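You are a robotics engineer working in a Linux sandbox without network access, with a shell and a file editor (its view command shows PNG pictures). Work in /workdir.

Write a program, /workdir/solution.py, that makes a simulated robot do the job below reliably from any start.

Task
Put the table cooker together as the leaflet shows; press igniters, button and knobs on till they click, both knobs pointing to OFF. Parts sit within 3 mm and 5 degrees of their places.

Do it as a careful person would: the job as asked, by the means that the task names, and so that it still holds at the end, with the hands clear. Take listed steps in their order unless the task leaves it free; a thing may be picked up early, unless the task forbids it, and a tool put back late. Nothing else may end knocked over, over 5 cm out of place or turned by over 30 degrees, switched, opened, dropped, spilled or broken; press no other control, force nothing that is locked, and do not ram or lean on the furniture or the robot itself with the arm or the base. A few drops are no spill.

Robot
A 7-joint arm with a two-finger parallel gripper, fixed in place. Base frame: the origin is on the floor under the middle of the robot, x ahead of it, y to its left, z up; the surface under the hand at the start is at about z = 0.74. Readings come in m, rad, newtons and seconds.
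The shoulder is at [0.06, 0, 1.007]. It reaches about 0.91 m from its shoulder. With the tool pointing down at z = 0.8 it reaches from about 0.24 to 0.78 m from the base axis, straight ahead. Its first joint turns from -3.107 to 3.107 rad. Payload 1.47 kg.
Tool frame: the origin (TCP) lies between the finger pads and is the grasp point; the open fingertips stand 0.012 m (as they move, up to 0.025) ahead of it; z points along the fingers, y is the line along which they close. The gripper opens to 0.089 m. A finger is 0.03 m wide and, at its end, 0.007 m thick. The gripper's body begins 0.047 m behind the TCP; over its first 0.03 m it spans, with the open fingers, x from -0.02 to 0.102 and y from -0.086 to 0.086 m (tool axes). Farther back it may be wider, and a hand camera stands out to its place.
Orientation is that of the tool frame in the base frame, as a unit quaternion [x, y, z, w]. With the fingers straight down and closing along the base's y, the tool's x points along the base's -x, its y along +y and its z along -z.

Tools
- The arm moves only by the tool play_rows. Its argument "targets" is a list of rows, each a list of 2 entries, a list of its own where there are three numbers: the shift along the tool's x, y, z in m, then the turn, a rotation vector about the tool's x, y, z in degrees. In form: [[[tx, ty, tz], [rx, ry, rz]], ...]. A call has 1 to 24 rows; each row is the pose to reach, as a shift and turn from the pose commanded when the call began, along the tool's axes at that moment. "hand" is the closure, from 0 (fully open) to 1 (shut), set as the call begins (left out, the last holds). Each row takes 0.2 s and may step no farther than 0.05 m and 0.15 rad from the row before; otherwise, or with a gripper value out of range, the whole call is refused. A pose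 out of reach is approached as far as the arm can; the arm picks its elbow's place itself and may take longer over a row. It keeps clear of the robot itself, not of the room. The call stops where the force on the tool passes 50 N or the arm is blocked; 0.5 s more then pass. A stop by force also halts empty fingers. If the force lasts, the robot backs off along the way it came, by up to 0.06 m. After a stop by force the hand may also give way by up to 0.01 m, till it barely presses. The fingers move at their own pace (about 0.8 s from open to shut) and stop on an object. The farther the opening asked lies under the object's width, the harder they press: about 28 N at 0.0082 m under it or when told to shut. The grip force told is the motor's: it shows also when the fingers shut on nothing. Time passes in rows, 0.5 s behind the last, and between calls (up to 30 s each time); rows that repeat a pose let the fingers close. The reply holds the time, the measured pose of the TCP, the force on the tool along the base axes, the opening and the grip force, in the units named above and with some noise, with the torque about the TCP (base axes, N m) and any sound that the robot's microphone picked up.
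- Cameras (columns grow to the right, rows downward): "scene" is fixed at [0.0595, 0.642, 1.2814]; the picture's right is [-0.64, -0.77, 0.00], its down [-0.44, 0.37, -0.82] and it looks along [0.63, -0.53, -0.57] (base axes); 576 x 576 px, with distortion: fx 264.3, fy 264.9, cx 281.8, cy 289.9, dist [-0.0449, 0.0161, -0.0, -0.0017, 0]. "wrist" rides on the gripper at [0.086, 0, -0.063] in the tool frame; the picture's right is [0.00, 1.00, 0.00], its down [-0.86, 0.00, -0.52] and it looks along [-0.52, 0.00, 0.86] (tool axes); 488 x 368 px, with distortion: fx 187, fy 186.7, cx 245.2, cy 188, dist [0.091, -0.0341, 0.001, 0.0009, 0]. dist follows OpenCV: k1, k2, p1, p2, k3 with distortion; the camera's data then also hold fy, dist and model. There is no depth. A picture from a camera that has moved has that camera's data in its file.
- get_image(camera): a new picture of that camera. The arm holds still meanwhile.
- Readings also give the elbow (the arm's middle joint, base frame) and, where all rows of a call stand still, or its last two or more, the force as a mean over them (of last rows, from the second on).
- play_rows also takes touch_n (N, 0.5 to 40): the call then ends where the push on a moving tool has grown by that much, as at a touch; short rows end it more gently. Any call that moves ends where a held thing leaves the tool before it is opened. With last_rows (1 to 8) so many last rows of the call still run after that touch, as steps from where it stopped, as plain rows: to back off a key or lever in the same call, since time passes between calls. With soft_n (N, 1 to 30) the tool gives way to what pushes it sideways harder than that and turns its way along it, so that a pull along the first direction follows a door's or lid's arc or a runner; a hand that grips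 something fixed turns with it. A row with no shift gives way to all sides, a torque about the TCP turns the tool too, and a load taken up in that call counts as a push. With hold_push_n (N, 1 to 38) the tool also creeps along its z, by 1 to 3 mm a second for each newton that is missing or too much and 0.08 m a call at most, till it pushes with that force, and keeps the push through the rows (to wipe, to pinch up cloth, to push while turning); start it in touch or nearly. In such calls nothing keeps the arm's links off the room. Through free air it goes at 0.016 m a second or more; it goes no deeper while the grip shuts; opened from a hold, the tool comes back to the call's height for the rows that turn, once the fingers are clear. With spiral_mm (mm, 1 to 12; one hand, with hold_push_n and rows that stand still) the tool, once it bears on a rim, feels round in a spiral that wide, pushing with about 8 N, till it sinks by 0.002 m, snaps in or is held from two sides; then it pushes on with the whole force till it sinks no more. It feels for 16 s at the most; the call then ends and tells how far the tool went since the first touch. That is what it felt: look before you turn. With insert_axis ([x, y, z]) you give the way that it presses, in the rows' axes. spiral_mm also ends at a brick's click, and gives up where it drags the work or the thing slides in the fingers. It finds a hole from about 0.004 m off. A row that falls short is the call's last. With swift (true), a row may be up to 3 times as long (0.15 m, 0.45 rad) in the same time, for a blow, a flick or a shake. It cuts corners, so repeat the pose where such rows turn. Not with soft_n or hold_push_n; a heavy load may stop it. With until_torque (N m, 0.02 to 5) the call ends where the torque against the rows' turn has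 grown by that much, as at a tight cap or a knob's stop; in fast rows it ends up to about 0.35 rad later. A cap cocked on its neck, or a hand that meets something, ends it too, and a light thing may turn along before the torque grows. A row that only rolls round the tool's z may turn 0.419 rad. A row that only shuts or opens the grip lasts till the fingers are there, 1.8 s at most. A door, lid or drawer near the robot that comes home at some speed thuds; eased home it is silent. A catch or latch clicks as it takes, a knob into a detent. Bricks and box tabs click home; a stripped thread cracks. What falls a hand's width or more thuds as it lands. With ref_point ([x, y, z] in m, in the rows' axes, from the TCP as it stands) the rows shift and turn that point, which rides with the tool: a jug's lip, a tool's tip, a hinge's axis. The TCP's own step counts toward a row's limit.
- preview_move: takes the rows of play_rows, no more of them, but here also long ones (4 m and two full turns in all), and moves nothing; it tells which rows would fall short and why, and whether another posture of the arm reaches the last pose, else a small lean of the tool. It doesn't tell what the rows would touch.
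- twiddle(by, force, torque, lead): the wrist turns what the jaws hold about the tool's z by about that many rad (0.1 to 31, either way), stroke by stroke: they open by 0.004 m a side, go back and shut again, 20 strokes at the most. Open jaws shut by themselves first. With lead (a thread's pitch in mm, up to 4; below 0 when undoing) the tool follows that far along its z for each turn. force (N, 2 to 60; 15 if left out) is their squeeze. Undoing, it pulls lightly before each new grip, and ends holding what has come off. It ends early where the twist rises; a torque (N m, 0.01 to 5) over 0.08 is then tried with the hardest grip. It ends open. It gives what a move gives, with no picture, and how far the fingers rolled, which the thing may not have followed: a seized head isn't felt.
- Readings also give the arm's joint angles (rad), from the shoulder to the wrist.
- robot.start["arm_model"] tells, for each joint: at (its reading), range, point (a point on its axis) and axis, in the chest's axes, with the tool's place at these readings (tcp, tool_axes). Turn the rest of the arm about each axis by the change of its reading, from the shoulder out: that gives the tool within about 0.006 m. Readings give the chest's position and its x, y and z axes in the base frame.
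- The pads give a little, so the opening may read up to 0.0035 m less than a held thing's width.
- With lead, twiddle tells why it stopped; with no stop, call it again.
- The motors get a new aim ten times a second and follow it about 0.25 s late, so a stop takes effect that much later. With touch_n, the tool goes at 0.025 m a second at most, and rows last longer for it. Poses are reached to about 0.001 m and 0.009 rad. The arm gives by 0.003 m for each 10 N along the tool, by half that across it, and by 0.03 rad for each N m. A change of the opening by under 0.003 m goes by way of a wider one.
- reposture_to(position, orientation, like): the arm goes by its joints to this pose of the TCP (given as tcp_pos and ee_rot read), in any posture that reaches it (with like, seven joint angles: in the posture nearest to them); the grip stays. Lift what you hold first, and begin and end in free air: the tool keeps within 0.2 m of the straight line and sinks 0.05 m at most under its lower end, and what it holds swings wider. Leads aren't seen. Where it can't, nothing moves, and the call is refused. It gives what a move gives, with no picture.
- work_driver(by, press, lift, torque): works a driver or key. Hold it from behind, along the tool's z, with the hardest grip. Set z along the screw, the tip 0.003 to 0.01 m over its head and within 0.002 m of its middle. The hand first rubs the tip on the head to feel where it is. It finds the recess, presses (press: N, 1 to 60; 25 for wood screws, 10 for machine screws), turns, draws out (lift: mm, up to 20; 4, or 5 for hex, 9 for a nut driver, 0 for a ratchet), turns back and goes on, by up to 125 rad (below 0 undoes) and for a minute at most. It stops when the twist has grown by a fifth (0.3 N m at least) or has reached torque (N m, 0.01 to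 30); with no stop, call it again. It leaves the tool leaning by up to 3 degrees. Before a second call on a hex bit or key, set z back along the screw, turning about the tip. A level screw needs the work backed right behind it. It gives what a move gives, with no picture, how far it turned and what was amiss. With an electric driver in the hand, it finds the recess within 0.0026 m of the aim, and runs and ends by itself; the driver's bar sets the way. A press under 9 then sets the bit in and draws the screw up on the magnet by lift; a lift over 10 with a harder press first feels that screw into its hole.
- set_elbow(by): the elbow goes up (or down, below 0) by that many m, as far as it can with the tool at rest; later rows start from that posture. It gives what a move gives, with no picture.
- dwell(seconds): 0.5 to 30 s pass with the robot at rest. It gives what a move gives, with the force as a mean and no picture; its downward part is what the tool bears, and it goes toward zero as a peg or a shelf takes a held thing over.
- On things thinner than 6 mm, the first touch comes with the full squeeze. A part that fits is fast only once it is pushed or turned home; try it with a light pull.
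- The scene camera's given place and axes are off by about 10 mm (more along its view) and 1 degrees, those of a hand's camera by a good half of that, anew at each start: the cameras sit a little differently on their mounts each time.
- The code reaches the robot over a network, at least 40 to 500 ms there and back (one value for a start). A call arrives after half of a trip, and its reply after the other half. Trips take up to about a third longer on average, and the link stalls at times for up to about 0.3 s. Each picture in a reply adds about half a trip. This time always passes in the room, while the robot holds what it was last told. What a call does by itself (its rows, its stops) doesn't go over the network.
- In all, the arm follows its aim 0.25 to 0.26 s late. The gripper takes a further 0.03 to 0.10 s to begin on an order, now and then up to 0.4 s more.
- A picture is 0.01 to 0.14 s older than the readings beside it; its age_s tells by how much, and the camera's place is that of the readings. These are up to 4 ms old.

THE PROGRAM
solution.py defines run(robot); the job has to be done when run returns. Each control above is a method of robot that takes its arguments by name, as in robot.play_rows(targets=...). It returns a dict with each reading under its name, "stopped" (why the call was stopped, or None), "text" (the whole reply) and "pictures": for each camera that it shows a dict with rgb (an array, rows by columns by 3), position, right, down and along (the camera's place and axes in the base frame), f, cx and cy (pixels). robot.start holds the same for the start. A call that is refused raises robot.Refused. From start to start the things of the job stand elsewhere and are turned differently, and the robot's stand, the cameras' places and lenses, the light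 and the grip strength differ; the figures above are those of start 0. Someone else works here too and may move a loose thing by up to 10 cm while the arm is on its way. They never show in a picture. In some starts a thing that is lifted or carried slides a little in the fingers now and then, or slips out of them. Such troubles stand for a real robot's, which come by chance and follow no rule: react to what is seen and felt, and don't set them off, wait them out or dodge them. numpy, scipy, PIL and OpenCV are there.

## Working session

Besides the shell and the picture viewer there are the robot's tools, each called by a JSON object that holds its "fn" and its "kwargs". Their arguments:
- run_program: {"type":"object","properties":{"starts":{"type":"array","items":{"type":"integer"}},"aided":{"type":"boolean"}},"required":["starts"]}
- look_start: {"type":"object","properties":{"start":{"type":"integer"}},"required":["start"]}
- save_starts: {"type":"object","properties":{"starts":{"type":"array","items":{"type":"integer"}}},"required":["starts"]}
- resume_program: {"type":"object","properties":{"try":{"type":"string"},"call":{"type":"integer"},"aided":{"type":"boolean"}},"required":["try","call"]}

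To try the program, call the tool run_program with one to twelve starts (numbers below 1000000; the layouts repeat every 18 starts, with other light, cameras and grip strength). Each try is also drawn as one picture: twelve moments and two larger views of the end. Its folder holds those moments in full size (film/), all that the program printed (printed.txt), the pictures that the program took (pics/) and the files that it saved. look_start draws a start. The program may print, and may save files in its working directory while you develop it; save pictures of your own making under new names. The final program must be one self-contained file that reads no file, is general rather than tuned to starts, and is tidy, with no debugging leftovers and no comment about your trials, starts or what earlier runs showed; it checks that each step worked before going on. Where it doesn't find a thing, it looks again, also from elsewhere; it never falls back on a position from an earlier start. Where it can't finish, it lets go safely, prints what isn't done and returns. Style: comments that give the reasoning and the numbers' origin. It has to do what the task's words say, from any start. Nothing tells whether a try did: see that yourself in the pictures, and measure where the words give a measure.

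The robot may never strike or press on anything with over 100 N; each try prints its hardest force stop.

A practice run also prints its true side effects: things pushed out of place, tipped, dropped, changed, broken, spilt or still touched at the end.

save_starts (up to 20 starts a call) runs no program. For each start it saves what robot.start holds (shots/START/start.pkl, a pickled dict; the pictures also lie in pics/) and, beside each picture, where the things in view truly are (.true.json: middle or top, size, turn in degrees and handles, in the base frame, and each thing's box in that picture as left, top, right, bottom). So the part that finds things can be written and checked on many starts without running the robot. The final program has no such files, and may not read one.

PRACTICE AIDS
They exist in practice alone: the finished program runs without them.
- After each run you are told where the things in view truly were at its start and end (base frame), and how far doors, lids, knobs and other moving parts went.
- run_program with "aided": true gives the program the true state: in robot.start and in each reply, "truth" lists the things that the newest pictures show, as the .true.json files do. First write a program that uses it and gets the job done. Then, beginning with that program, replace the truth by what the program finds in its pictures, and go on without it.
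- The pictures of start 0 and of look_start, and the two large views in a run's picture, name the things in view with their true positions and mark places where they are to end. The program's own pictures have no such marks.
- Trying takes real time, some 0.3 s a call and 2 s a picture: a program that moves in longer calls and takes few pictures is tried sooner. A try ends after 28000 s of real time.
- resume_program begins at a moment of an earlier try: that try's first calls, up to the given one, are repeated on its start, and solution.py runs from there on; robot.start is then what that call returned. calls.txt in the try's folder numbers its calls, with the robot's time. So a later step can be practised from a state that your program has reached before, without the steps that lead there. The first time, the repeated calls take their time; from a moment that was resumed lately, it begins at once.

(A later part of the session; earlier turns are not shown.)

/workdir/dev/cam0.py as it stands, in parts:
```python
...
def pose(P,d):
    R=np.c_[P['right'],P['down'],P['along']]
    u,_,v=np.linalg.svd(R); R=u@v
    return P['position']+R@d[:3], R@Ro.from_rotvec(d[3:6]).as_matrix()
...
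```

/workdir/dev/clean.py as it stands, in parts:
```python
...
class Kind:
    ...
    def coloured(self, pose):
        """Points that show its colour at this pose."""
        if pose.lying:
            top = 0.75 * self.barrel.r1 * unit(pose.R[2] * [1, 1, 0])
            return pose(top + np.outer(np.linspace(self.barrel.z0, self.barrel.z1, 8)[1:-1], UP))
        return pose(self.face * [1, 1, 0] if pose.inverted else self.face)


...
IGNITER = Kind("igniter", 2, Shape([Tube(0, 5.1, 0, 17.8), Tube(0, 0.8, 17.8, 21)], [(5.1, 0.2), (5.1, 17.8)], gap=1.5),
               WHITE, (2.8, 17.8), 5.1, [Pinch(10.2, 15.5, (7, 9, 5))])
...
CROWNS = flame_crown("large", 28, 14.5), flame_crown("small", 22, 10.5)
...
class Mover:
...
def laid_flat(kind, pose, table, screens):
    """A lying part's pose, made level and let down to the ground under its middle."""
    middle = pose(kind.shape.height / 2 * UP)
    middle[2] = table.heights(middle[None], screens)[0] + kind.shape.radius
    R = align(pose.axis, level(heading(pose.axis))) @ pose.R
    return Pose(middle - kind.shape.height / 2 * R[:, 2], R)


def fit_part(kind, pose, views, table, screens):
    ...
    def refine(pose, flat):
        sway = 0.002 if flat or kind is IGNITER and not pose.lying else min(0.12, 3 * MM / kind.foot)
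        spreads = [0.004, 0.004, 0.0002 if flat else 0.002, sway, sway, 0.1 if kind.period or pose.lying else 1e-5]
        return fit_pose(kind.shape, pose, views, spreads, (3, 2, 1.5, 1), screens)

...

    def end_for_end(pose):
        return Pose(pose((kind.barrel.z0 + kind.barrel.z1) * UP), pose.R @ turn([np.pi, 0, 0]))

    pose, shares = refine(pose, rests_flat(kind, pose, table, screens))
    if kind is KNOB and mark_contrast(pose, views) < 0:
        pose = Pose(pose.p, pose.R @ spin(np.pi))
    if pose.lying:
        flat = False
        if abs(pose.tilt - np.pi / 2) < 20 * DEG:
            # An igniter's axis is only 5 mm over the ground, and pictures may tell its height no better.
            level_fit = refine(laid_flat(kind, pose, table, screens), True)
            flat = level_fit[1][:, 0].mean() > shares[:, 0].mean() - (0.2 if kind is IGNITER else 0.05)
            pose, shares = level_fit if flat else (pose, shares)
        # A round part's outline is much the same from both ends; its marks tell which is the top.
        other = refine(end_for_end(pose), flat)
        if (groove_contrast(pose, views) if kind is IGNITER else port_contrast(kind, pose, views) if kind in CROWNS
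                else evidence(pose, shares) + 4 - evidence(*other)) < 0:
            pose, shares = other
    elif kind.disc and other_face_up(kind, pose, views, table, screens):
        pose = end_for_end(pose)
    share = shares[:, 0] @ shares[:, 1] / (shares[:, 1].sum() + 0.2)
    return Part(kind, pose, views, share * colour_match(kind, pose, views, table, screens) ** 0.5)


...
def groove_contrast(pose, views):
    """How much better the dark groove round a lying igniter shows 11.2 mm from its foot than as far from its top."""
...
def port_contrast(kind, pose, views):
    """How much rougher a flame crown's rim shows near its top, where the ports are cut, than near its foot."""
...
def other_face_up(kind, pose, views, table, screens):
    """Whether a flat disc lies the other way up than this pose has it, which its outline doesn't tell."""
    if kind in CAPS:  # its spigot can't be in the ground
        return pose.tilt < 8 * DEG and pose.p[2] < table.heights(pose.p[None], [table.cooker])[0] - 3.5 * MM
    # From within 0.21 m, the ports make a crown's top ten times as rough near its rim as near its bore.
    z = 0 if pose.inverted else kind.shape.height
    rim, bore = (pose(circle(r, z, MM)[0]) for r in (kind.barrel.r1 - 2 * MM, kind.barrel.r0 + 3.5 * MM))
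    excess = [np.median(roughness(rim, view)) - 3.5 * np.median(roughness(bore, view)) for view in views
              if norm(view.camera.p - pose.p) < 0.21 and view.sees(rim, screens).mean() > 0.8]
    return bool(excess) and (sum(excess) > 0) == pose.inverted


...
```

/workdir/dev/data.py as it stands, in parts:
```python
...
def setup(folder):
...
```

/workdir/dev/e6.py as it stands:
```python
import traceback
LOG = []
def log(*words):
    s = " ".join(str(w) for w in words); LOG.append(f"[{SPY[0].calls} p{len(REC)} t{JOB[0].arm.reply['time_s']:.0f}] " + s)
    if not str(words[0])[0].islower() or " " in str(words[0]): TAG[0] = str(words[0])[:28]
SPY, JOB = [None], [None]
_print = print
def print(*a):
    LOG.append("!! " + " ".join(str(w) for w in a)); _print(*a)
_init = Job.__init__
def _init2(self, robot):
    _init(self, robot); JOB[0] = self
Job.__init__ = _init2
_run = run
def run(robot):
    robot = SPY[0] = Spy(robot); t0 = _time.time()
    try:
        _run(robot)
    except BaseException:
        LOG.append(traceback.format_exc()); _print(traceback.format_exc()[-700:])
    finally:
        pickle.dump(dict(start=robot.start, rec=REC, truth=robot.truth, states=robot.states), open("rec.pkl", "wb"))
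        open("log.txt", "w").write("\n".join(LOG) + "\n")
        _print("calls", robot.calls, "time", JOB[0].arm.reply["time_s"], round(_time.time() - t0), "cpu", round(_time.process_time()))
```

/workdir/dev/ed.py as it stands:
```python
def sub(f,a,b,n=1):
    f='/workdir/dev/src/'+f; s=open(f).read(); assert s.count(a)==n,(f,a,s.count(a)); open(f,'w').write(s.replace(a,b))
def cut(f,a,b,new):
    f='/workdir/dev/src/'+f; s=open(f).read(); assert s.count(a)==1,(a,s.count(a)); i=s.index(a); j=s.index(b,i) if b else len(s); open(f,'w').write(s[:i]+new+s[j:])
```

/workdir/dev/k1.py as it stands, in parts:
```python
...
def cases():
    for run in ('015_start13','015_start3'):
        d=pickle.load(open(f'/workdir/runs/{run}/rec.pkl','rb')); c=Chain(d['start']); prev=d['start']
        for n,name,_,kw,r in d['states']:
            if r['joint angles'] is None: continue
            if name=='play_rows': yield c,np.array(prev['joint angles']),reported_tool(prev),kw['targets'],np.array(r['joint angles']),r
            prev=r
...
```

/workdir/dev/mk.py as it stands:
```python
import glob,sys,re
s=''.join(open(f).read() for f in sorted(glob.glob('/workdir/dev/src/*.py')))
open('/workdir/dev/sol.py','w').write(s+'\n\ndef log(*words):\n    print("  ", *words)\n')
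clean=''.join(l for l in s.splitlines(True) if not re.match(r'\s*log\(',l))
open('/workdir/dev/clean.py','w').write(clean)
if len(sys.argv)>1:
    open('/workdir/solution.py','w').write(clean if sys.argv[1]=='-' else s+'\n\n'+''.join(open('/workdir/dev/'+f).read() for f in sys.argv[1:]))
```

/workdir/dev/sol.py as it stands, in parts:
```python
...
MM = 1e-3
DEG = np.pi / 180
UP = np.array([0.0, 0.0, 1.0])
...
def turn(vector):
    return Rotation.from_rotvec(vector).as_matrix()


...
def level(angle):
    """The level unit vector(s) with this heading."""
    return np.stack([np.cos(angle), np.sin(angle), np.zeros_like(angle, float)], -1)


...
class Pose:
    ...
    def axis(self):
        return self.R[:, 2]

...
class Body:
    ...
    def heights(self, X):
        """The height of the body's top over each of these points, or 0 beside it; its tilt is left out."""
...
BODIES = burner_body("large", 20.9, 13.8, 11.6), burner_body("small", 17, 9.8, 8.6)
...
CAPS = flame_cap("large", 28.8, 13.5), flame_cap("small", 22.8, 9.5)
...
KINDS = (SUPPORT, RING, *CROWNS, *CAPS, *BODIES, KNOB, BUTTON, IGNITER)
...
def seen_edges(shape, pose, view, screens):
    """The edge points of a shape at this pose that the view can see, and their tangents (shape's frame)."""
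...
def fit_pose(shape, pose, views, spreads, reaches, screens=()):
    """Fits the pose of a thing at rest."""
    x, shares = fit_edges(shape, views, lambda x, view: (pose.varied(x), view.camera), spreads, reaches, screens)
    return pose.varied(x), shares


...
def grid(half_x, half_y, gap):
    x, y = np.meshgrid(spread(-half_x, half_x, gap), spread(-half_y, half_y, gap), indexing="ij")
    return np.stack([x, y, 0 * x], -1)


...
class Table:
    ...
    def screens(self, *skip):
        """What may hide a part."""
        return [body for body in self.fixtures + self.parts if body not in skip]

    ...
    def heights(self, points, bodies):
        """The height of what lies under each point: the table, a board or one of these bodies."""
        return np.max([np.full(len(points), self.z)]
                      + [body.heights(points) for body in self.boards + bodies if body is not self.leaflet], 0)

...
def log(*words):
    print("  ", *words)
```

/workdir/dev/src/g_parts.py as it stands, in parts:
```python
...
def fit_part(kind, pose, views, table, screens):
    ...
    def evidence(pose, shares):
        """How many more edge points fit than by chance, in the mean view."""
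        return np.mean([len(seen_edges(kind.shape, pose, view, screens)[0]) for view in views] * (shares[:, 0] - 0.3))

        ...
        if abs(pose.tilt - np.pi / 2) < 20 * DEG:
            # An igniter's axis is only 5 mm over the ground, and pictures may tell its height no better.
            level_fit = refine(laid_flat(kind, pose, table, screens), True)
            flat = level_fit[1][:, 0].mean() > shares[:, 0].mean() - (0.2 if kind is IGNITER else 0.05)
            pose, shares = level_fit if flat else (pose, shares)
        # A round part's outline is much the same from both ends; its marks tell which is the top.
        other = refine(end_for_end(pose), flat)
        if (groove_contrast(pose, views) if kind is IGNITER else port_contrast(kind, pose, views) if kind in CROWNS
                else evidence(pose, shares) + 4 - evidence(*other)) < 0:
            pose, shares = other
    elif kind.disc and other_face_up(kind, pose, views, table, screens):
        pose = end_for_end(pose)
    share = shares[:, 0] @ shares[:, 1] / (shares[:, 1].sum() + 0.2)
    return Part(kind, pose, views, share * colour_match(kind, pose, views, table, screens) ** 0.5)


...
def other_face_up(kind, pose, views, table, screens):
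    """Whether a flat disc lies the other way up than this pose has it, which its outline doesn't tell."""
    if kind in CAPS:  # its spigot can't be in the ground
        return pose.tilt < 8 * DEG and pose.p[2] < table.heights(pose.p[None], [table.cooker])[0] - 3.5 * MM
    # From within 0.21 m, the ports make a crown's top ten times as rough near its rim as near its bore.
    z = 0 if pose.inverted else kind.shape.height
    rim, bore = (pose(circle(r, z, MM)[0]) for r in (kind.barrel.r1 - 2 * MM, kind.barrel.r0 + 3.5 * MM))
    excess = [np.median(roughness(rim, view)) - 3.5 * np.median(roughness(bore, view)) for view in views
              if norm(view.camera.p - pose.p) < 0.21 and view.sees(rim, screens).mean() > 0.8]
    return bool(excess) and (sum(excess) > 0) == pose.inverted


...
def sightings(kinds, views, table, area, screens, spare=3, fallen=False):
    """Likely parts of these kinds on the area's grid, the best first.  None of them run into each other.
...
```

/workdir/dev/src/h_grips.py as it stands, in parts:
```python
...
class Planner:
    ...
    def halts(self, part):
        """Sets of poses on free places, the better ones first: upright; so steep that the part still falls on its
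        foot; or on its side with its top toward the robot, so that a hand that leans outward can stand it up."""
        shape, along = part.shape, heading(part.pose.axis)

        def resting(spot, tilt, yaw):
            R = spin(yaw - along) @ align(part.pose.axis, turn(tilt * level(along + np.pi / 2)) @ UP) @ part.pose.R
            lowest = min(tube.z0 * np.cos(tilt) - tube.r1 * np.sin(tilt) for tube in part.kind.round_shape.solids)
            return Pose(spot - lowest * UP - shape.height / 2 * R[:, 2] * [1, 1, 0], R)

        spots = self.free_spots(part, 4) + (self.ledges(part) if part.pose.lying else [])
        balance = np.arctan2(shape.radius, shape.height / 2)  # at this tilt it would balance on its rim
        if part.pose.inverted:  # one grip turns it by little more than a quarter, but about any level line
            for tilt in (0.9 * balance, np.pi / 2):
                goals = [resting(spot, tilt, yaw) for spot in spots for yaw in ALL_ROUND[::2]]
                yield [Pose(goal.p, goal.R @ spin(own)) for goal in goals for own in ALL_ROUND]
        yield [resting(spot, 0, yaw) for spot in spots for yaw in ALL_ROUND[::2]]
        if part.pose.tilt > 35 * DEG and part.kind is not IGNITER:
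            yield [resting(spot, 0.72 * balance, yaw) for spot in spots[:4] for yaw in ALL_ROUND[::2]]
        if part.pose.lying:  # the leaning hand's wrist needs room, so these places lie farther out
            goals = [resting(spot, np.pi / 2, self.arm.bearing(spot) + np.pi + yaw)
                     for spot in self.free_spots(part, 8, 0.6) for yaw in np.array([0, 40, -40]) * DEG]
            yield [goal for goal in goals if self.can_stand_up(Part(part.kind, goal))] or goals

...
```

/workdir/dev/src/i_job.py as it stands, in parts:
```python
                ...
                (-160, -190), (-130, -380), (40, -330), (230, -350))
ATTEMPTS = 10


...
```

```bash
cd /workdir/dev; export OMP_NUM_THREADS=1 OPENBLAS_NUM_THREADS=1
cat > /tmp/p1.py <<'EOF'
from ed import *
sub('g_parts.py','evidence(pose, shares) + 4 - evidence(*other)','evidence(pose, shares) + 2 - evidence(*other)')
sub('i_job.py','ATTEMPTS = 10\n','ATTEMPTS = 12  # for each seat; a part that has landed on its head takes up to five\n')
sub('h_grips.py','''        """Sets of poses on free places, the better ones first: upright; so steep that the part still falls on its
        foot; or on its side with its top toward the robot, so that a hand that leans outward can stand it up."""''','''        """Sets of poses on free places, the better ones first: upright; so steep that the part still falls on its
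        foot; or on its side with its top toward the robot, so that a hand that leans outward can stand it up."""''')
EOF
PYTHONPATH=.:$PYTHONPATH python3 /tmp/p1.py; python3 mk.py
cat > /tmp/d8.py <<'EOF'
from data import *
import sys
fs=sorted(glob.glob('/workdir/runs/0[123]*/rec.pkl'))[::-1][:30]
for f in fs[int(sys.argv[1])::2]:
    f=f[:-8]
    try: d,mount,W,table,T=setup(f)
    except Exception as e: print(f,'skip'); continue
    area = table.cooker.pose(grid(0.31, 0.56, 2.5 * MM) + [0.06, 0, -0.045])
    parts=sightings(KINDS,W[6:15]+W[:6],table,area,table.screens())
    print(f[-12:],len(parts),'inv',[(p.kind.name,round(p.score,2)) for p in parts if p.pose.inverted],'missing',[k.name for k in KINDS if sum(p.kind is k for p in parts)<k.count],[round(max([p.score for p in parts if p.kind is k],default=0),2).item() for k in BODIES],flush=True)
EOF
for k in 0 1; do PYTHONPATH=.:$PYTHONPATH timeout 560 python3 /tmp/d8.py $k | grep -v '^  ' > /tmp/d8_$k.txt & done; wait; cat /tmp/d8_?.txt
```

```text
032_start158 17 inv [] missing [] [0.68, 0.56]
032_start146 15 inv [] missing [] [0.68, 0.7]
032_start133 15 inv [] missing [] [0.75, 0.69]
/workdir/runs/031_start158 skip
030_start152 16 inv [] missing [] [0.59, 0.75]
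030_start134 16 inv [] missing [] [0.67, 0.75]
028_start148 17 inv [] missing [] [0.65, 0.74]
028_start146 15 inv [] missing [] [0.68, 0.71]
028_start141 15 inv [] missing [] [0.75, 0.74]
027_start134 16 inv [] missing [] [0.67, 0.72]
026_start131 15 inv [] missing [] [0.76, 0.75]
/020_start87 14 inv [] missing ['pan support'] [0.76, 0.69]
/016_start47 15 inv [] missing [] [0.71, 0.77]
/workdir/runs/015_start13 skip
/013_start31 15 inv [] missing [] [0.67, 0.75]
032_start147 17 inv [] missing [] [0.74, 0.7]
032_start140 15 inv [] missing [] [0.76, 0.61]
032_start131 15 inv [] missing [] [0.7, 0.79]
030_start158 15 inv [] missing [] [0.69, 0.57]
030_start141 16 inv [] missing [] [0.73, 0.75]
029_start152 16 inv [] missing [] [0.58, 0.75]
028_start147 16 inv [] missing [] [0.75, 0.68]
028_start142 15 inv [] missing [] [0.65, 0.67]
027_start140 15 inv [] missing [] [0.72, 0.62]
027_start133 16 inv [] missing [] [0.79, 0.72]
/020_start89 15 inv [] missing [] [0.64, 0.66]
/020_start84 14 inv [] missing ['drip ring', 'gas knob'] [0.54, 0.68]
/workdir/runs/015_start3 skip
/013_start32 18 inv [] missing [] [0.7, 0.67]
/013_start24 15 inv [] missing [] [0.71, 0.69]
```

```bash
cd /workdir/dev; export OMP_NUM_THREADS=1 OPENBLAS_NUM_THREADS=1
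cat > /tmp/p1.py <<'EOF'
from ed import *
sub('g_parts.py','''    if kind in CAPS:  # its spigot can't be in the ground
        return pose.tilt < 8 * DEG and pose.p[2] < table.heights(pose.p[None], [table.cooker])[0] - 3.5 * MM
''','''    if kind in CAPS:  # its 7 mm spigot points up only if there is not half that room under it
        middle = pose(8.7 * MM * UP)
        room = middle[2] - 1.7 * MM - table.heights(middle[None], [table.cooker])[0]
        return (room < 3.5 * MM and abs(pose.axis[2]) > np.cos(8 * DEG)) != pose.inverted
''')
EOF
PYTHONPATH=.:$PYTHONPATH python3 /tmp/p1.py; python3 mk.py
cat > /tmp/d7.py <<'EOF'
from data import *
import re
for f in sorted(glob.glob('/workdir/runs/0[123]*/rec.pkl')):
    f=f[:-8]
    if not os.path.exists(f+'/log.txt'): continue
    L=open(f+'/log.txt').read().splitlines(); cases=[]; kind=None
    for l in L:
        for k in KINDS:
            if k.name in l and 'review' not in l: kind=k
        m=re.search(r' p(\d+) t\d+\] fallen \[\(\[(.*?)\], (\d+), (-?\d+),',l)
        if m and kind in BODIES and not 50<int(m.group(3))<130:
            p=int(m.group(1)); cases.append((kind,list(range(p-3,p)),np.array(eval(m.group(2))),int(m.group(3)),int(m.group(4))))
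    if not cases: continue
    try: d,mount,W,table,T=setup(f)
    except Exception: continue
    screens=table.screens()
    for kind,idx,mid,tilt,head in cases:
        if abs(mid[2]-0.754)<0.0015 and table.heights(mid[None],[])[0]>0.745: continue
        views=[W[i] for i in idx]; out=[]
        R=turn(tilt*DEG*level(head*DEG+np.pi/2)); pose=Pose(mid-R[:,2]*0.0135,R)
        for k in range(2):
            pose,shares=fit_pose(kind.shape,pose,views,[0.004,0.004,0.002,0.12,0.12,1e-5],(3,2,1.5,1),screens)
            out+=[np.mean([len(seen_edges(kind.shape,pose,v,screens)[0]) for v in views]*(shares[:,0]-0.3)),shares[:,0].mean()]
            pose=Pose(pose(0.0215*UP),pose.R@turn([np.pi,0,0]))
        print(f[-12:],kind.name[:5],idx[0],tilt,'own %.1f %.2f  other %.1f %.2f'%tuple(out),flush=True)
EOF
PYTHONPATH=.:$PYTHONPATH timeout 570 python3 /tmp/d7.py | grep -v '^  '
```

```text
030_start134 large 25 180 own 59.8 0.82  other 29.9 0.49
030_start134 large 28 180 own 50.7 0.73  other 25.9 0.46
030_start134 large 38 0 own 76.2 0.81  other 42.6 0.66
030_start141 large 25 180 own 61.1 0.82  other 38.4 0.55
030_start141 large 28 180 own 61.0 0.83  other 34.1 0.52
030_start141 large 38 0 own 84.0 0.86  other 53.9 0.77
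030_start152 large 25 180 own 59.3 0.82  other 32.2 0.51
030_start152 large 28 180 own 52.9 0.76  other 23.2 0.45
030_start152 large 38 0 own 77.4 0.83  other 42.0 0.66
030_start158 large 16 180 own 39.6 0.75  other 21.7 0.56
030_start158 large 19 180 own 49.2 0.87  other 22.3 0.50
030_start158 large 29 0 own 58.9 0.70  other 30.3 0.56
032_start131 small 28 180 own 50.3 0.82  other 33.6 0.56
032_start131 small 31 180 own 42.2 0.74  other 27.9 0.52
032_start131 small 41 0 own 59.2 0.78  other 32.7 0.64
032_start133 small 28 0 own 57.4 0.77  other 41.3 0.74
032_start140 small 28 0 own 56.0 0.75  other 33.9 0.65
032_start146 small 28 0 own 59.6 0.78  other 33.6 0.65
032_start147 small 19 0 own 62.3 0.81  other 42.7 0.75
032_start158 large 16 0 own 51.8 0.76  other 29.8 0.69
032_start158 small 38 15 own 57.7 0.79  other 30.0 0.63
```

```bash
cd /workdir/dev; export OMP_NUM_THREADS=1 OPENBLAS_NUM_THREADS=1
cat > /tmp/p1.py <<'EOF'
from ed import *
cut('g_parts.py','''    if pose.lying:
        flat = False''','    share = shares[:, 0] @','''    flat = False
    if abs(pose.tilt - np.pi / 2) < 20 * DEG:
        # An igniter's axis is only 5 mm over the ground, and pictures may tell its height no better.
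        level_fit = refine(laid_flat(kind, pose, table, screens), True)
        flat = level_fit[1][:, 0].mean() > shares[:, 0].mean() - (0.2 if kind is IGNITER else 0.05)
        pose, shares = level_fit if flat else (pose, shares)
    # A round part's outline is much the same from both ends; its marks tell which is the top.
    if pose.lying or kind in BODIES:
        other = refine(end_for_end(pose), flat)
        if (groove_contrast(pose, views) if kind is IGNITER else port_contrast(kind, pose, views) if kind in CROWNS
                else evidence(pose, shares) + 2 - evidence(*other)) < 0:
            pose, shares = other
    elif kind.disc and other_face_up(kind, pose, views, table, screens):
        pose = end_for_end(pose)
''')
sub('g_parts.py','''    """Whether a flat disc lies the other way up than this pose has it, which its outline doesn't tell."""''','''    """Whether a disc that lies flat is the other way up than this pose has it."""''')
EOF
PYTHONPATH=.:$PYTHONPATH python3 /tmp/p1.py; python3 mk.py; awk 'length>120' clean.py
for k in 0 1; do PYTHONPATH=.:$PYTHONPATH timeout 560 python3 /tmp/d8.py $k | grep -v '^  ' > /tmp/d8n_$k.txt & done; wait; diff <(cat /tmp/d8_?.txt) <(cat /tmp/d8n_?.txt)
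```

```text
7,9c7,9
< 028_start148 17 inv [] missing [] [0.65, 0.74]
< 028_start146 15 inv [] missing [] [0.68, 0.71]
< 028_start141 15 inv [] missing [] [0.75, 0.74]
---
> 028_start148 17 inv [('large burner body', np.float64(0.37))] missing [] [0.65, 0.74]
> 028_start146 16 inv [('large burner body', np.float64(0.29))] missing [] [0.68, 0.71]
> 028_start141 16 inv [('small burner body', np.float64(0.37))] missing [] [0.75, 0.74]
11,13c11,13
< 026_start131 15 inv [] missing [] [0.76, 0.75]
< /020_start87 14 inv [] missing ['pan support'] [0.76, 0.69]
< /016_start47 15 inv [] missing [] [0.71, 0.77]
---
> 026_start131 16 inv [('large burner body', np.float64(0.32))] missing [] [0.76, 0.75]
> /020_start87 15 inv [('large burner body', np.float64(0.32))] missing ['pan support'] [0.76, 0.69]
> /016_start47 16 inv [('small burner body', np.float64(0.31))] missing [] [0.71, 0.77]
17,20c17,20
< 032_start140 15 inv [] missing [] [0.76, 0.61]
< 032_start131 15 inv [] missing [] [0.7, 0.79]
< 030_start158 15 inv [] missing [] [0.69, 0.57]
< 030_start141 16 inv [] missing [] [0.73, 0.75]
---
> 032_start140 16 inv [('small burner body', np.float64(0.28))] missing [] [0.76, 0.61]
> 032_start131 16 inv [('large burner body', np.float64(0.29))] missing [] [0.7, 0.79]
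> 030_start158 16 inv [('small burner body', np.float64(0.29))] missing [] [0.69, 0.57]
> 030_start141 17 inv [('small burner body', np.float64(0.29))] missing [] [0.73, 0.75]
```

```bash
cd /workdir/dev; export OMP_NUM_THREADS=1 OPENBLAS_NUM_THREADS=1
cat > /tmp/p1.py <<'EOF'
from ed import *
sub('g_parts.py','''    if pose.lying or kind in BODIES:
        other''','''    if kind.disc and not pose.lying:
        pose = end_for_end(pose) if other_face_up(kind, pose, views, table, screens) else pose
    elif pose.lying or pose.inverted:
        other''')
sub('g_parts.py','''    elif kind.disc and other_face_up(kind, pose, views, table, screens):
        pose = end_for_end(pose)
''','')
EOF
PYTHONPATH=.:$PYTHONPATH python3 /tmp/p1.py; cp -r src src_bak9; python3 mk.py rec.py e6.py; awk 'length>120' clean.py; diff -r src_bak8 src | grep -c '^>'; sed -n '/^def fit_part/,/^def line_contrast/p' src/g_parts.py
```

```text
86
def fit_part(kind, pose, views, table, screens):
    """The part with its pose refined.  Its score tells how well the edges and the colour agree."""
    def refine(pose, flat):
        sway = 0.002 if flat or kind is IGNITER and not pose.lying else min(0.12, 3 * MM / kind.foot)
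        spreads = [0.004, 0.004, 0.0002 if flat else 0.002, sway, sway, 0.1 if kind.period or pose.lying else 1e-5]
        return fit_pose(kind.shape, pose, views, spreads, (3, 2, 1.5, 1), screens)

    def evidence(pose, shares):
        """How many more edge points fit than by chance, in the mean view."""
        return np.mean([len(seen_edges(kind.shape, pose, view, screens)[0]) for view in views] * (shares[:, 0] - 0.3))

    def end_for_end(pose):
        return Pose(pose((kind.barrel.z0 + kind.barrel.z1) * UP), pose.R @ turn([np.pi, 0, 0]))

    pose, shares = refine(pose, rests_flat(kind, pose, table, screens))
    if kind is KNOB and mark_contrast(pose, views) < 0:
        pose = Pose(pose.p, pose.R @ spin(np.pi))
    flat = False
    if abs(pose.tilt - np.pi / 2) < 20 * DEG:
        # An igniter's axis is only 5 mm over the ground, and pictures may tell its height no better.
        level_fit = refine(laid_flat(kind, pose, table, screens), True)
        flat = level_fit[1][:, 0].mean() > shares[:, 0].mean() - (0.2 if kind is IGNITER else 0.05)
        pose, shares = level_fit if flat else (pose, shares)
    # A round part's outline is much the same from both ends; its marks tell which is the top.
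    if kind.disc and not pose.lying:
        pose = end_for_end(pose) if other_face_up(kind, pose, views, table, screens) else pose
    elif pose.lying or pose.inverted:
        other = refine(end_for_end(pose), flat)
        if (groove_contrast(pose, views) if kind is IGNITER else port_contrast(kind, pose, views) if kind in CROWNS
                else evidence(pose, shares) + 2 - evidence(*other)) < 0:
            pose, shares = other
    share = shares[:, 0] @ shares[:, 1] / (shares[:, 1].sum() + 0.2)
    return Part(kind, pose, views, share * colour_match(kind, pose, views, table, screens) ** 0.5)


def line_contrast(line, aside, views):
```

{"fn": "run_program", "kwargs": {"starts": [159,160,161,162,163,164,174,186,191]}}

```text
start 159: the program ran to its end; ended at 643 s after 393 calls; force stops 0; side effects: none; picture: runs/033_start159/film.png
truly, at the start (base frame, m): table cooker middle [0.455, 0.034, 0.774], turned -90.0 degrees; drip ring middle [0.58, 0.467, 0.754], turned 168.0 degrees; large burner body middle [0.504, 0.259, 0.761], turned 146.0 degrees; large flame crown middle [0.72, 0.311, 0.746], turned -104.0 degrees; large flame cap middle [0.417, 0.264, 0.754], turned -90.0 degrees; pan support middle [0.335, 0.407, 0.769], turned -169.0 degrees; drip ring middle [0.558, -0.422, 0.753], turned 129.0 degrees; small burner body middle [0.593, -0.228, 0.761], turned -14.0 degrees; small flame crown middle [0.712, -0.287, 0.746], turned -50.0 degrees; small flame cap middle [0.421, -0.214, 0.754], turned -91.0 degrees; pan support middle [0.388, -0.352, 0.769], turned 4.0 degrees; igniter middle [0.245, 0.294, 0.75], turned -70.0 degrees; gas knob middle [0.257, 0.081, 0.751], turned 15.0 degrees; igniter middle [0.31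, -0.029, 0.75], turned -173.0 degrees; gas knob middle [0.322, -0.181, 0.759], turned -42.0 degrees; spark button middle [0.285, 0.023, 0.747], turned 72.0 degrees
truly, at the end (base frame, m): table cooker middle [0.455, 0.034, 0.774], turned -90.0 degrees; drip ring middle [0.47, 0.12, 0.795], turned 153.0 degrees; large flame crown middle [0.469, 0.119, 0.814], turned -119.0 degrees; large flame cap middle [0.469, 0.119, 0.82], turned -120.0 degrees; pan support middle [0.47, 0.119, 0.813], turned 90.0 degrees; drip ring middle [0.47, -0.051, 0.795], turned 158.0 degrees; small flame crown middle [0.47, -0.05, 0.814], turned 84.0 degrees; small flame cap middle [0.47, -0.05, 0.82], turned -61.0 degrees; pan support middle [0.47, -0.051, 0.813], turned 90.0 degrees; igniter middle [0.441, -0.051, 0.797], turned -159.0 degrees; gas knob middle [0.366, 0.119, 0.811], turned -90.0 degrees; igniter middle [0.441, 0.119, 0.797], turned -174.0 degrees; gas knob middle [0.365, -0.051, 0.811], turned -90.0 degrees; spark button middle [0.366, 0.034, 0.808], turned 71.0 degrees; table cooker leaflet middle [0.742, -0.019, 0.873], turned -90.0 degrees; yellow prep board middle [0.445, -0.281, 0.747], turned -90.0 degrees
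The cooker is assembled.
calls 393 time 642.9 958 cpu 39

start 160: the program ran to its end; ended at 518 s after 386 calls; force stops 0; side effects: none; picture: runs/033_start160/film.png
truly, at the start (base frame, m): table cooker middle [0.333, 0.452, 0.774], turned -45.0 degrees; drip ring middle [0.109, 0.808, 0.754], turned -33.0 degrees; large burner body middle [0.26, 0.74, 0.761], turned -121.0 degrees; large flame crown middle [0.199, 0.692, 0.754], turned 98.0 degrees; large flame cap middle [0.144, 0.588, 0.754], turned -45.0 degrees; pan support middle [-0.02, 0.672, 0.769], turned 52.0 degrees; drip ring middle [0.676, 0.283, 0.754], turned 146.0 degrees; small burner body middle [0.586, 0.38, 0.761], turned -45.0 degrees; small flame crown middle [0.499, 0.311, 0.754], turned -156.0 degrees; small flame cap middle [0.704, 0.41, 0.746], turned -57.0 degrees; pan support middle [0.564, 0.122, 0.769], turned 15.0 degrees; igniter middle [-0.078, 0.564, 0.75], turned -135.0 degrees; gas knob middle [0.211, 0.327, 0.751], turned -72.0 degrees; igniter middle [0.402, 0.248, 0.758], turned -120.0 degrees; gas knob middle [0.293, 0.268, 0.751], turned 18.0 degrees; spark button middle [0.483, 0.003, 0.747], turned 127.0 degrees
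truly, at the end (base frame, m): table cooker middle [0.333, 0.452, 0.774], turned -45.0 degrees; drip ring middle [0.283, 0.523, 0.795], turned -63.0 degrees; large burner body middle [0.283, 0.523, 0.799], turned -135.0 degrees; large flame crown middle [0.283, 0.522, 0.814], turned 83.0 degrees; large flame cap middle [0.283, 0.522, 0.82], turned -75.0 degrees; pan support middle [0.284, 0.523, 0.813], turned 45.0 degrees; drip ring middle [0.404, 0.401, 0.795], turned 177.0 degrees; small burner body middle [0.403, 0.403, 0.799], turned -30.0 degrees; small flame crown middle [0.403, 0.402, 0.814], turned -96.0 degrees; small flame cap middle [0.403, 0.401, 0.82], turned -40.0 degrees; pan support middle [0.404, 0.403, 0.813], turned 45.0 degrees; gas knob middle [0.21, 0.449, 0.811], turned -45.0 degrees; gas knob middle [0.33, 0.329, 0.811], turned -45.0 degrees; spark button middle [0.27, 0.389, 0.808], turned 157.0 degrees; table cooker leaflet middle [0.527, 0.646, 0.873], turned -45.0 degrees; yellow prep board middle [0.549, 0.222, 0.747], turned -45.0 degrees
The cooker is assembled.
calls 386 time 517.6 830 cpu 39

start 161: the program ran to its end; ended at 542 s after 406 calls; force stops 0; side effects: none; picture: runs/033_start161/film.png
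truly, at the start (base frame, m): table cooker middle [0.275, -0.368, 0.774], turned -135.0 degrees; drip ring middle [0.593, -0.171, 0.754], turned -135.0 degrees; large burner body middle [0.528, -0.296, 0.761], turned -135.0 degrees; large flame crown middle [0.692, -0.309, 0.746], turned 81.0 degrees; large flame cap middle [0.302, -0.066, 0.751], turned 120.0 degrees; pan support middle [0.459, 0.039, 0.765], turned 164.0 degrees; drip ring middle [0.102, -0.724, 0.754], turned 151.0 degrees; small burner body middle [0.078, -0.595, 0.761], turned -112.0 degrees; small flame crown middle [0.173, -0.588, 0.754], turned 12.0 degrees; small flame cap middle [-0.001, -0.365, 0.747], turned -41.0 degrees; pan support middle [-0.075, -0.584, 0.769], turned 148.0 degrees; igniter middle [0.179, -0.231, 0.75], turned 62.0 degrees; gas knob middle [0.506, -0.241, 0.759], turned 58.0 degrees; igniter middle [0.16, -0.201, 0.75], turned -22.0 degrees; gas knob middle [0.069, -0.344, 0.751], turned -24.0 degrees; spark button middle [0.144, -0.255, 0.747], turned 21.0 degrees
truly, at the end (base frame, m): table cooker middle [0.314, -0.399, 0.774], turned -134.0 degrees; drip ring middle [0.385, -0.349, 0.795], turned -165.0 degrees; large burner body middle [0.384, -0.347, 0.799], turned -149.0 degrees; large flame crown middle [0.384, -0.348, 0.814], turned 67.0 degrees; large flame cap middle [0.384, -0.348, 0.82], turned 92.0 degrees; pan support middle [0.385, -0.348, 0.813], turned 136.0 degrees; drip ring middle [0.267, -0.471, 0.795], turned -148.0 degrees; small burner body middle [0.267, -0.471, 0.799], turned -105.0 degrees; small flame crown middle [0.267, -0.47, 0.814], turned 29.0 degrees; small flame cap middle [0.267, -0.471, 0.82], turned -25.0 degrees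; pan support middle [0.266, -0.47, 0.813], turned -133.0 degrees; igniter middle [0.363, -0.328, 0.797], turned 78.0 degrees; igniter middle [0.246, -0.451, 0.797], turned -6.0 degrees; gas knob middle [0.191, -0.398, 0.811], turned -134.0 degrees; spark button middle [0.25, -0.337, 0.808], turned 38.0 degrees; table cooker leaflet middle [0.481, -0.574, 0.873], turned -136.0 degrees
small burner body: it slipped out of the fingers
large flame cap: there is no clear way for the arm
The cooker is assembled.
calls 406 time 541.6 849 cpu 45

start 162: the program ran to its end; ended at 746 s after 465 calls; force stops 0; side effects: none; picture: runs/033_start162/film.png
truly, at the start (base frame, m): table cooker middle [0.555, 0.184, 0.774], turned -90.0 degrees; drip ring middle [0.637, 0.599, 0.754], turned 127.0 degrees; large burner body middle [0.753, 0.441, 0.753], turned 37.0 degrees; large flame crown middle [0.51, 0.428, 0.754], turned 52.0 degrees; large flame cap middle [0.369, 0.232, 0.746], turned 174.0 degrees; pan support middle [0.463, 0.567, 0.769], turned 97.0 degrees; drip ring middle [0.711, -0.159, 0.754], turned 173.0 degrees; small burner body middle [0.485, -0.141, 0.761], turned -30.0 degrees; small flame crown middle [0.365, -0.075, 0.753], turned 0.0 degrees; small flame cap middle [0.482, -0.033, 0.754], turned -180.0 degrees; pan support middle [0.495, -0.275, 0.765], turned 151.0 degrees; igniter middle [0.36, 0.165, 0.75], turned 179.0 degrees; gas knob middle [0.357, 0.407, 0.759], turned 166.0 degrees; igniter middle [0.406, 0.119, 0.75], turned -65.0 degrees; gas knob middle [0.359, 0.02, 0.751], turned 146.0 degrees; spark button middle [0.373, 0.091, 0.747], turned 6.0 degrees
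truly, at the end (base frame, m): table cooker middle [0.555, 0.184, 0.774], turned -90.0 degrees; drip ring middle [0.569, 0.098, 0.795], turned 61.0 degrees; large burner body middle [0.57, 0.269, 0.799], turned 22.0 degrees; large flame crown middle [0.571, 0.269, 0.814], turned 38.0 degrees; large flame cap middle [0.572, 0.269, 0.82], turned 174.0 degrees; pan support middle [0.57, 0.268, 0.813], turned 0.0 degrees; drip ring middle [0.57, 0.269, 0.795], turned -141.0 degrees; small burner body middle [0.57, 0.099, 0.799], turned 1.0 degrees; small flame crown middle [0.57, 0.098, 0.814], turned 14.0 degrees; small flame cap middle [0.571, 0.099, 0.82], turned -90.0 degrees; pan support middle [0.569, 0.1, 0.813], turned 180.0 degrees; gas knob middle [0.466, 0.269, 0.811], turned -90.0 degrees; gas knob middle [0.466, 0.099, 0.811], turned -89.0 degrees; spark button middle [0.466, 0.184, 0.808], turned 7.0 degrees; table cooker leaflet middle [0.838, 0.17, 0.873], turned -90.0 degrees; yellow prep board middle [0.545, -0.131, 0.747], turned -90.0 degrees
left drip ring: the small burner body was no longer where it had been seen
left drip ring: it didn't go into its place
right gas knob: the fingers closed to 0 mm instead of 11 mm
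The cooker is assembled.
calls 465 time 745.5 1147 cpu 46

start 163: the program ran to its end; ended at 569 s after 409 calls; force stops 0; side effects: none; picture: runs/033_start163/film.png
truly, at the start (base frame, m): table cooker middle [0.455, 0.034, 0.774], turned -90.0 degrees; drip ring middle [0.54, 0.399, 0.754], turned -90.0 degrees; large burner body middle [0.505, 0.282, 0.761], turned 83.0 degrees; large flame crown middle [0.671, 0.39, 0.746], turned -124.0 degrees; large flame cap middle [0.417, 0.264, 0.754], turned -90.0 degrees; pan support middle [0.338, 0.464, 0.765], turned -22.0 degrees; drip ring middle [0.622, -0.334, 0.754], turned -125.0 degrees; small burner body middle [0.689, -0.217, 0.753], turned 68.0 degrees; small flame crown middle [0.466, -0.209, 0.754], turned 35.0 degrees; small flame cap middle [0.497, -0.387, 0.754], turned -56.0 degrees; pan support middle [0.328, -0.405, 0.765], turned -82.0 degrees; gas knob middle [0.264, 0.218, 0.757], turned -130.0 degrees; gas knob middle [0.282, -0.091, 0.751], turned -115.0 degrees; spark button middle [0.298, 0.078, 0.747], turned -173.0 degrees; yellow prep board middle [0.445, -0.281, 0.747], turned -90.0 degrees
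truly, at the end (base frame, m): table cooker middle [0.455, 0.034, 0.774], turned -90.0 degrees; drip ring middle [0.47, 0.119, 0.795], turned -120.0 degrees; large burner body middle [0.47, 0.119, 0.799], turned 66.0 degrees; large flame crown middle [0.47, 0.119, 0.814], turned -140.0 degrees; large flame cap middle [0.47, 0.119, 0.82], turned -120.0 degrees; pan support middle [0.469, -0.052, 0.813], turned -90.0 degrees; drip ring middle [0.47, -0.051, 0.795], turned -95.0 degrees; small burner body middle [0.469, -0.051, 0.799], turned 143.0 degrees; small flame crown middle [0.47, -0.051, 0.814], turned 65.0 degrees; small flame cap middle [0.47, -0.051, 0.82], turned -9.0 degrees; pan support middle [0.47, 0.12, 0.813], turned 1.0 degrees; gas knob middle [0.366, 0.119, 0.811], turned -90.0 degrees; igniter middle [0.441, -0.051, 0.797], turned 57.0 degrees; gas knob middle [0.366, -0.051, 0.811], turned -90.0 degrees; spark button middle [0.366, 0.034, 0.808], turned -171.0 degrees; yellow prep board middle [0.445, -0.281, 0.747], turned -90.0 degrees
The cooker is assembled.
calls 409 time 568.7 843 cpu 43

start 164: the program ran to its end; ended at 343 s after 233 calls; force stops 0; side effects: none; picture: runs/033_start164/film.png
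truly, at the start (base frame, m): table cooker middle [0.455, 0.134, 0.774], turned -90.0 degrees; drip ring middle [0.565, 0.591, 0.753], turned 148.0 degrees; large burner body middle [0.52, 0.439, 0.761], turned 94.0 degrees; large flame crown middle [0.722, 0.377, 0.746], turned -92.0 degrees; large flame cap middle [0.444, 0.397, 0.754], turned -36.0 degrees; pan support middle [0.333, 0.553, 0.769], turned 21.0 degrees; drip ring middle [0.596, -0.221, 0.754], turned -127.0 degrees; small burner body middle [0.379, -0.081, 0.761], turned 158.0 degrees; small flame crown middle [0.286, 0.212, 0.746], turned 95.0 degrees; small flame cap middle [0.286, -0.023, 0.746], turned 126.0 degrees; pan support middle [0.405, -0.267, 0.769], turned 71.0 degrees; igniter middle [0.378, 0.386, 0.758], turned 86.0 degrees; gas knob middle [0.248, 0.405, 0.751], turned 81.0 degrees; igniter middle [0.408, -0.145, 0.758], turned -113.0 degrees; gas knob middle [0.271, 0.085, 0.751], turned -160.0 degrees; spark button middle [0.484, -0.119, 0.755], turned 100.0 degrees
truly, at the end (base frame, m): table cooker middle [0.455, 0.134, 0.774], turned -90.0 degrees; drip ring middle [0.469, 0.219, 0.795], turned 88.0 degrees; large burner body middle [0.469, 0.219, 0.799], turned 77.0 degrees; large flame crown middle [0.469, 0.219, 0.814], turned -61.0 degrees; large flame cap middle [0.468, 0.218, 0.82], turned -52.0 degrees; pan support middle [0.333, 0.553, 0.769], turned 21.0 degrees; drip ring middle [0.47, 0.05, 0.795], turned -97.0 degrees; small burner body middle [0.471, 0.049, 0.799], turned 174.0 degrees; small flame crown middle [0.471, 0.049, 0.814], turned 80.0 degrees; small flame cap middle [0.286, -0.023, 0.746], turned 126.0 degrees; pan support middle [0.405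, -0.267, 0.769], turned 71.0 degrees; gas knob middle [0.248, 0.405, 0.751], turned 81.0 degrees; igniter middle [0.441, 0.049, 0.797], turned -82.0 degrees; gas knob middle [0.271, 0.085, 0.751], turned -160.0 degrees; spark button middle [0.484, -0.119, 0.755], turned 100.0 degrees; table cooker leaflet middle [0.74, 0.095, 0.873], turned -87.0 degrees
small flame cap: there is no clear way for the arm
small flame cap: there is no clear way for the arm
small flame cap: there is no clear way for the arm
small flame cap: there is no clear way for the arm
small flame cap: there is no clear way for the arm
small flame cap: there is no clear way for the arm
small flame cap: there is no clear way for the arm
small flame cap: there is no clear way for the arm
small flame cap: there is no clear way for the arm
small flame cap: there is no clear way for the arm
small flame cap: there is no clear way for the arm
small flame cap: there is no clear way for the arm
Stopping: 12 attempts at the small flame cap have failed
Not done: small flame cap, left pan support, right pan support, left gas knob, right gas knob, spark button.
calls 233 time 343.4 580 cpu 48

start 174: the program ran to its end; ended at 538 s after 408 calls; force stops 0; side effects: none; picture: runs/033_start174/film.png
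truly, at the start (base frame, m): table cooker middle [0.505, 0.134, 0.774], turned -90.0 degrees; drip ring middle [0.621, 0.585, 0.754], turned 154.0 degrees; large burner body middle [0.729, 0.442, 0.753], turned -178.0 degrees; large flame crown middle [0.502, 0.543, 0.754], turned -87.0 degrees; large flame cap middle [0.467, 0.364, 0.754], turned -90.0 degrees; pan support middle [0.379, 0.496, 0.769], turned 14.0 degrees; drip ring middle [0.574, -0.318, 0.753], turned 167.0 degrees; small burner body middle [0.607, -0.07, 0.761], turned -90.0 degrees; small flame crown middle [0.317, -0.183, 0.753], turned 111.0 degrees; small flame cap middle [0.404, -0.179, 0.754], turned -57.0 degrees; pan support middle [0.4, -0.316, 0.765], turned -23.0 degrees; igniter middle [0.605, 0.43, 0.758], turned -3.0 degrees; gas knob middle [0.344, 0.366, 0.759], turned -108.0 degrees; igniter middle [0.315, 0.098, 0.75], turned 118.0 degrees; gas knob middle [0.761, -0.134, 0.751], turned -42.0 degrees; spark button middle [0.347, 0.204, 0.747], turned -120.0 degrees
truly, at the end (base frame, m): table cooker middle [0.505, 0.134, 0.774], turned -90.0 degrees; drip ring middle [0.519, 0.22, 0.795], turned 138.0 degrees; large burner body middle [0.52, 0.219, 0.799], turned 151.0 degrees; large flame crown middle [0.52, 0.218, 0.814], turned -103.0 degrees; large flame cap middle [0.521, 0.218, 0.82], turned -105.0 degrees; pan support middle [0.521, 0.219, 0.813], turned 0.0 degrees; drip ring middle [0.519, 0.049, 0.795], turned -148.0 degrees; small burner body middle [0.519, 0.049, 0.799], turned -45.0 degrees; small flame crown middle [0.52, 0.05, 0.814], turned 111.0 degrees; small flame cap middle [0.52, 0.049, 0.82], turned -26.0 degrees; pan support middle [0.52,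 0.049, 0.813], turned 0.0 degrees; gas knob middle [0.416, 0.219, 0.811], turned -90.0 degrees; gas knob middle [0.416, 0.049, 0.811], turned -90.0 degrees; spark button middle [0.416, 0.134, 0.808], turned -90.0 degrees; table cooker leaflet middle [0.792, 0.133, 0.873], turned -88.0 degrees; yellow prep board middle [0.495, -0.181, 0.747], turned -90.0 degrees
right gas knob: there is no clear way for the arm
The cooker is assembled.
calls 408 time 538.0 827 cpu 40

start 186: the program ran to its end; ended at 655 s after 446 calls; force stops 0; side effects: none; picture: runs/033_start186/film.png
truly, at the start (base frame, m): table cooker middle [0.455, -0.166, 0.774], turned -90.0 degrees; drip ring middle [0.54, 0.199, 0.754], turned -90.0 degrees; large burner body middle [0.579, 0.038, 0.761], turned -87.0 degrees; large flame crown middle [0.72, 0.194, 0.746], turned -51.0 degrees; large flame cap middle [0.263, 0.069, 0.752], turned -162.0 degrees; pan support middle [0.354, 0.24, 0.769], turned 10.0 degrees; drip ring middle [0.531, -0.571, 0.754], turned 113.0 degrees; small burner body middle [0.751, -0.406, 0.753], turned -150.0 degrees; small flame crown middle [0.286, -0.27, 0.746], turned -98.0 degrees; small flame cap middle [0.272, -0.191, 0.746], turned 53.0 degrees; pan support middle [0.36, -0.531, 0.769], turned -78.0 degrees; igniter middle [0.507, 0.292, 0.745], turned -175.0 degrees; gas knob middle [0.405, 0.098, 0.759], turned -45.0 degrees; igniter middle [0.385, -0.371, 0.758], turned -7.0 degrees; gas knob middle [0.469, -0.375, 0.759], turned 151.0 degrees; spark button middle [0.409, -0.407, 0.755], turned 109.0 degrees
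truly, at the end (base frame, m): table cooker middle [0.455, -0.166, 0.774], turned -90.0 degrees; drip ring middle [0.471, -0.081, 0.795], turned -121.0 degrees; large burner body middle [0.47, -0.081, 0.799], turned -102.0 degrees; large flame crown middle [0.47, -0.081, 0.814], turned -81.0 degrees; large flame cap middle [0.47, -0.08, 0.82], turned 153.0 degrees; pan support middle [0.47, -0.081, 0.813], turned 0.0 degrees; drip ring middle [0.47, -0.251, 0.795], turned -143.0 degrees; small flame crown middle [0.47, -0.251, 0.814], turned -113.0 degrees; small flame cap middle [0.47, -0.251, 0.82], turned 68.0 degrees; pan support middle [0.47, -0.25, 0.813], turned 1.0 degrees; igniter middle [0.441, -0.251, 0.797], turned -67.0 degrees; gas knob middle [0.366, -0.081, 0.811], turned -90.0 degrees; igniter middle [0.441, -0.081, 0.797], turned 68.0 degrees; gas knob middle [0.366, -0.251, 0.811], turned -90.0 degrees; spark button middle [0.366, -0.166, 0.808], turned 124.0 degrees; yellow prep board middle [0.445, -0.481, 0.747], turned -90.0 degrees
small burner body: the fingers met something on their way down
The cooker is assembled.
calls 446 time 654.8 1034 cpu 51

start 191: the program ran to its end; ended at 629 s after 411 calls; force stops 0; side effects: none; picture: runs/033_start191/film.png
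truly, at the start (base frame, m): table cooker middle [0.505, 0.234, 0.774], turned -90.0 degrees; drip ring middle [0.626, 0.605, 0.754], turned 124.0 degrees; large burner body middle [0.648, 0.482, 0.761], turned -106.0 degrees; large flame crown middle [0.553, 0.464, 0.754], turned -90.0 degrees; large flame cap middle [0.467, 0.464, 0.754], turned -90.0 degrees; pan support middle [0.401, 0.7, 0.765], turned 162.0 degrees; drip ring middle [0.675, -0.166, 0.754], turned -26.0 degrees; small burner body middle [0.598, -0.041, 0.761], turned 13.0 degrees; small flame crown middle [0.329, 0.196, 0.746], turned -167.0 degrees; small flame cap middle [0.54, -0.034, 0.754], turned 97.0 degrees; pan support middle [0.441, -0.15, 0.769], turned 177.0 degrees; igniter middle [0.525, 0.69, 0.745], turned -5.0 degrees; gas knob middle [0.322, 0.357, 0.751], turned -78.0 degrees; igniter middle [0.637, -0.068, 0.758], turned -95.0 degrees; gas knob middle [0.333, -0.188, 0.759], turned -120.0 degrees; spark button middle [0.343, 0.275, 0.747], turned 118.0 degrees
truly, at the end (base frame, m): table cooker middle [0.505, 0.234, 0.774], turned -90.0 degrees; drip ring middle [0.52, 0.318, 0.795], turned 139.0 degrees; large burner body middle [0.52, 0.319, 0.799], turned -121.0 degrees; large flame crown middle [0.521, 0.319, 0.814], turned -105.0 degrees; large flame cap middle [0.521, 0.32, 0.82], turned -106.0 degrees; pan support middle [0.521, 0.319, 0.813], turned 90.0 degrees; drip ring middle [0.519, 0.149, 0.795], turned 3.0 degrees; small burner body middle [0.52, 0.149, 0.799], turned 28.0 degrees; small flame crown middle [0.52, 0.149, 0.814], turned -152.0 degrees; small flame cap middle [0.52, 0.149, 0.82], turned 112.0 degrees; pan support middle [0.52, 0.149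, 0.813], turned 180.0 degrees; gas knob middle [0.416, 0.319, 0.811], turned -90.0 degrees; igniter middle [0.491, 0.319, 0.797], turned -95.0 degrees; gas knob middle [0.416, 0.149, 0.811], turned -90.0 degrees; spark button middle [0.416, 0.234, 0.808], turned 147.0 degrees; table cooker leaflet middle [0.795, 0.21, 0.873], turned -92.0 degrees
small flame crown: the fingers closed to 0 mm instead of 44 mm
The cooker is assembled.
calls 411 time 628.5 934 cpu 49
```

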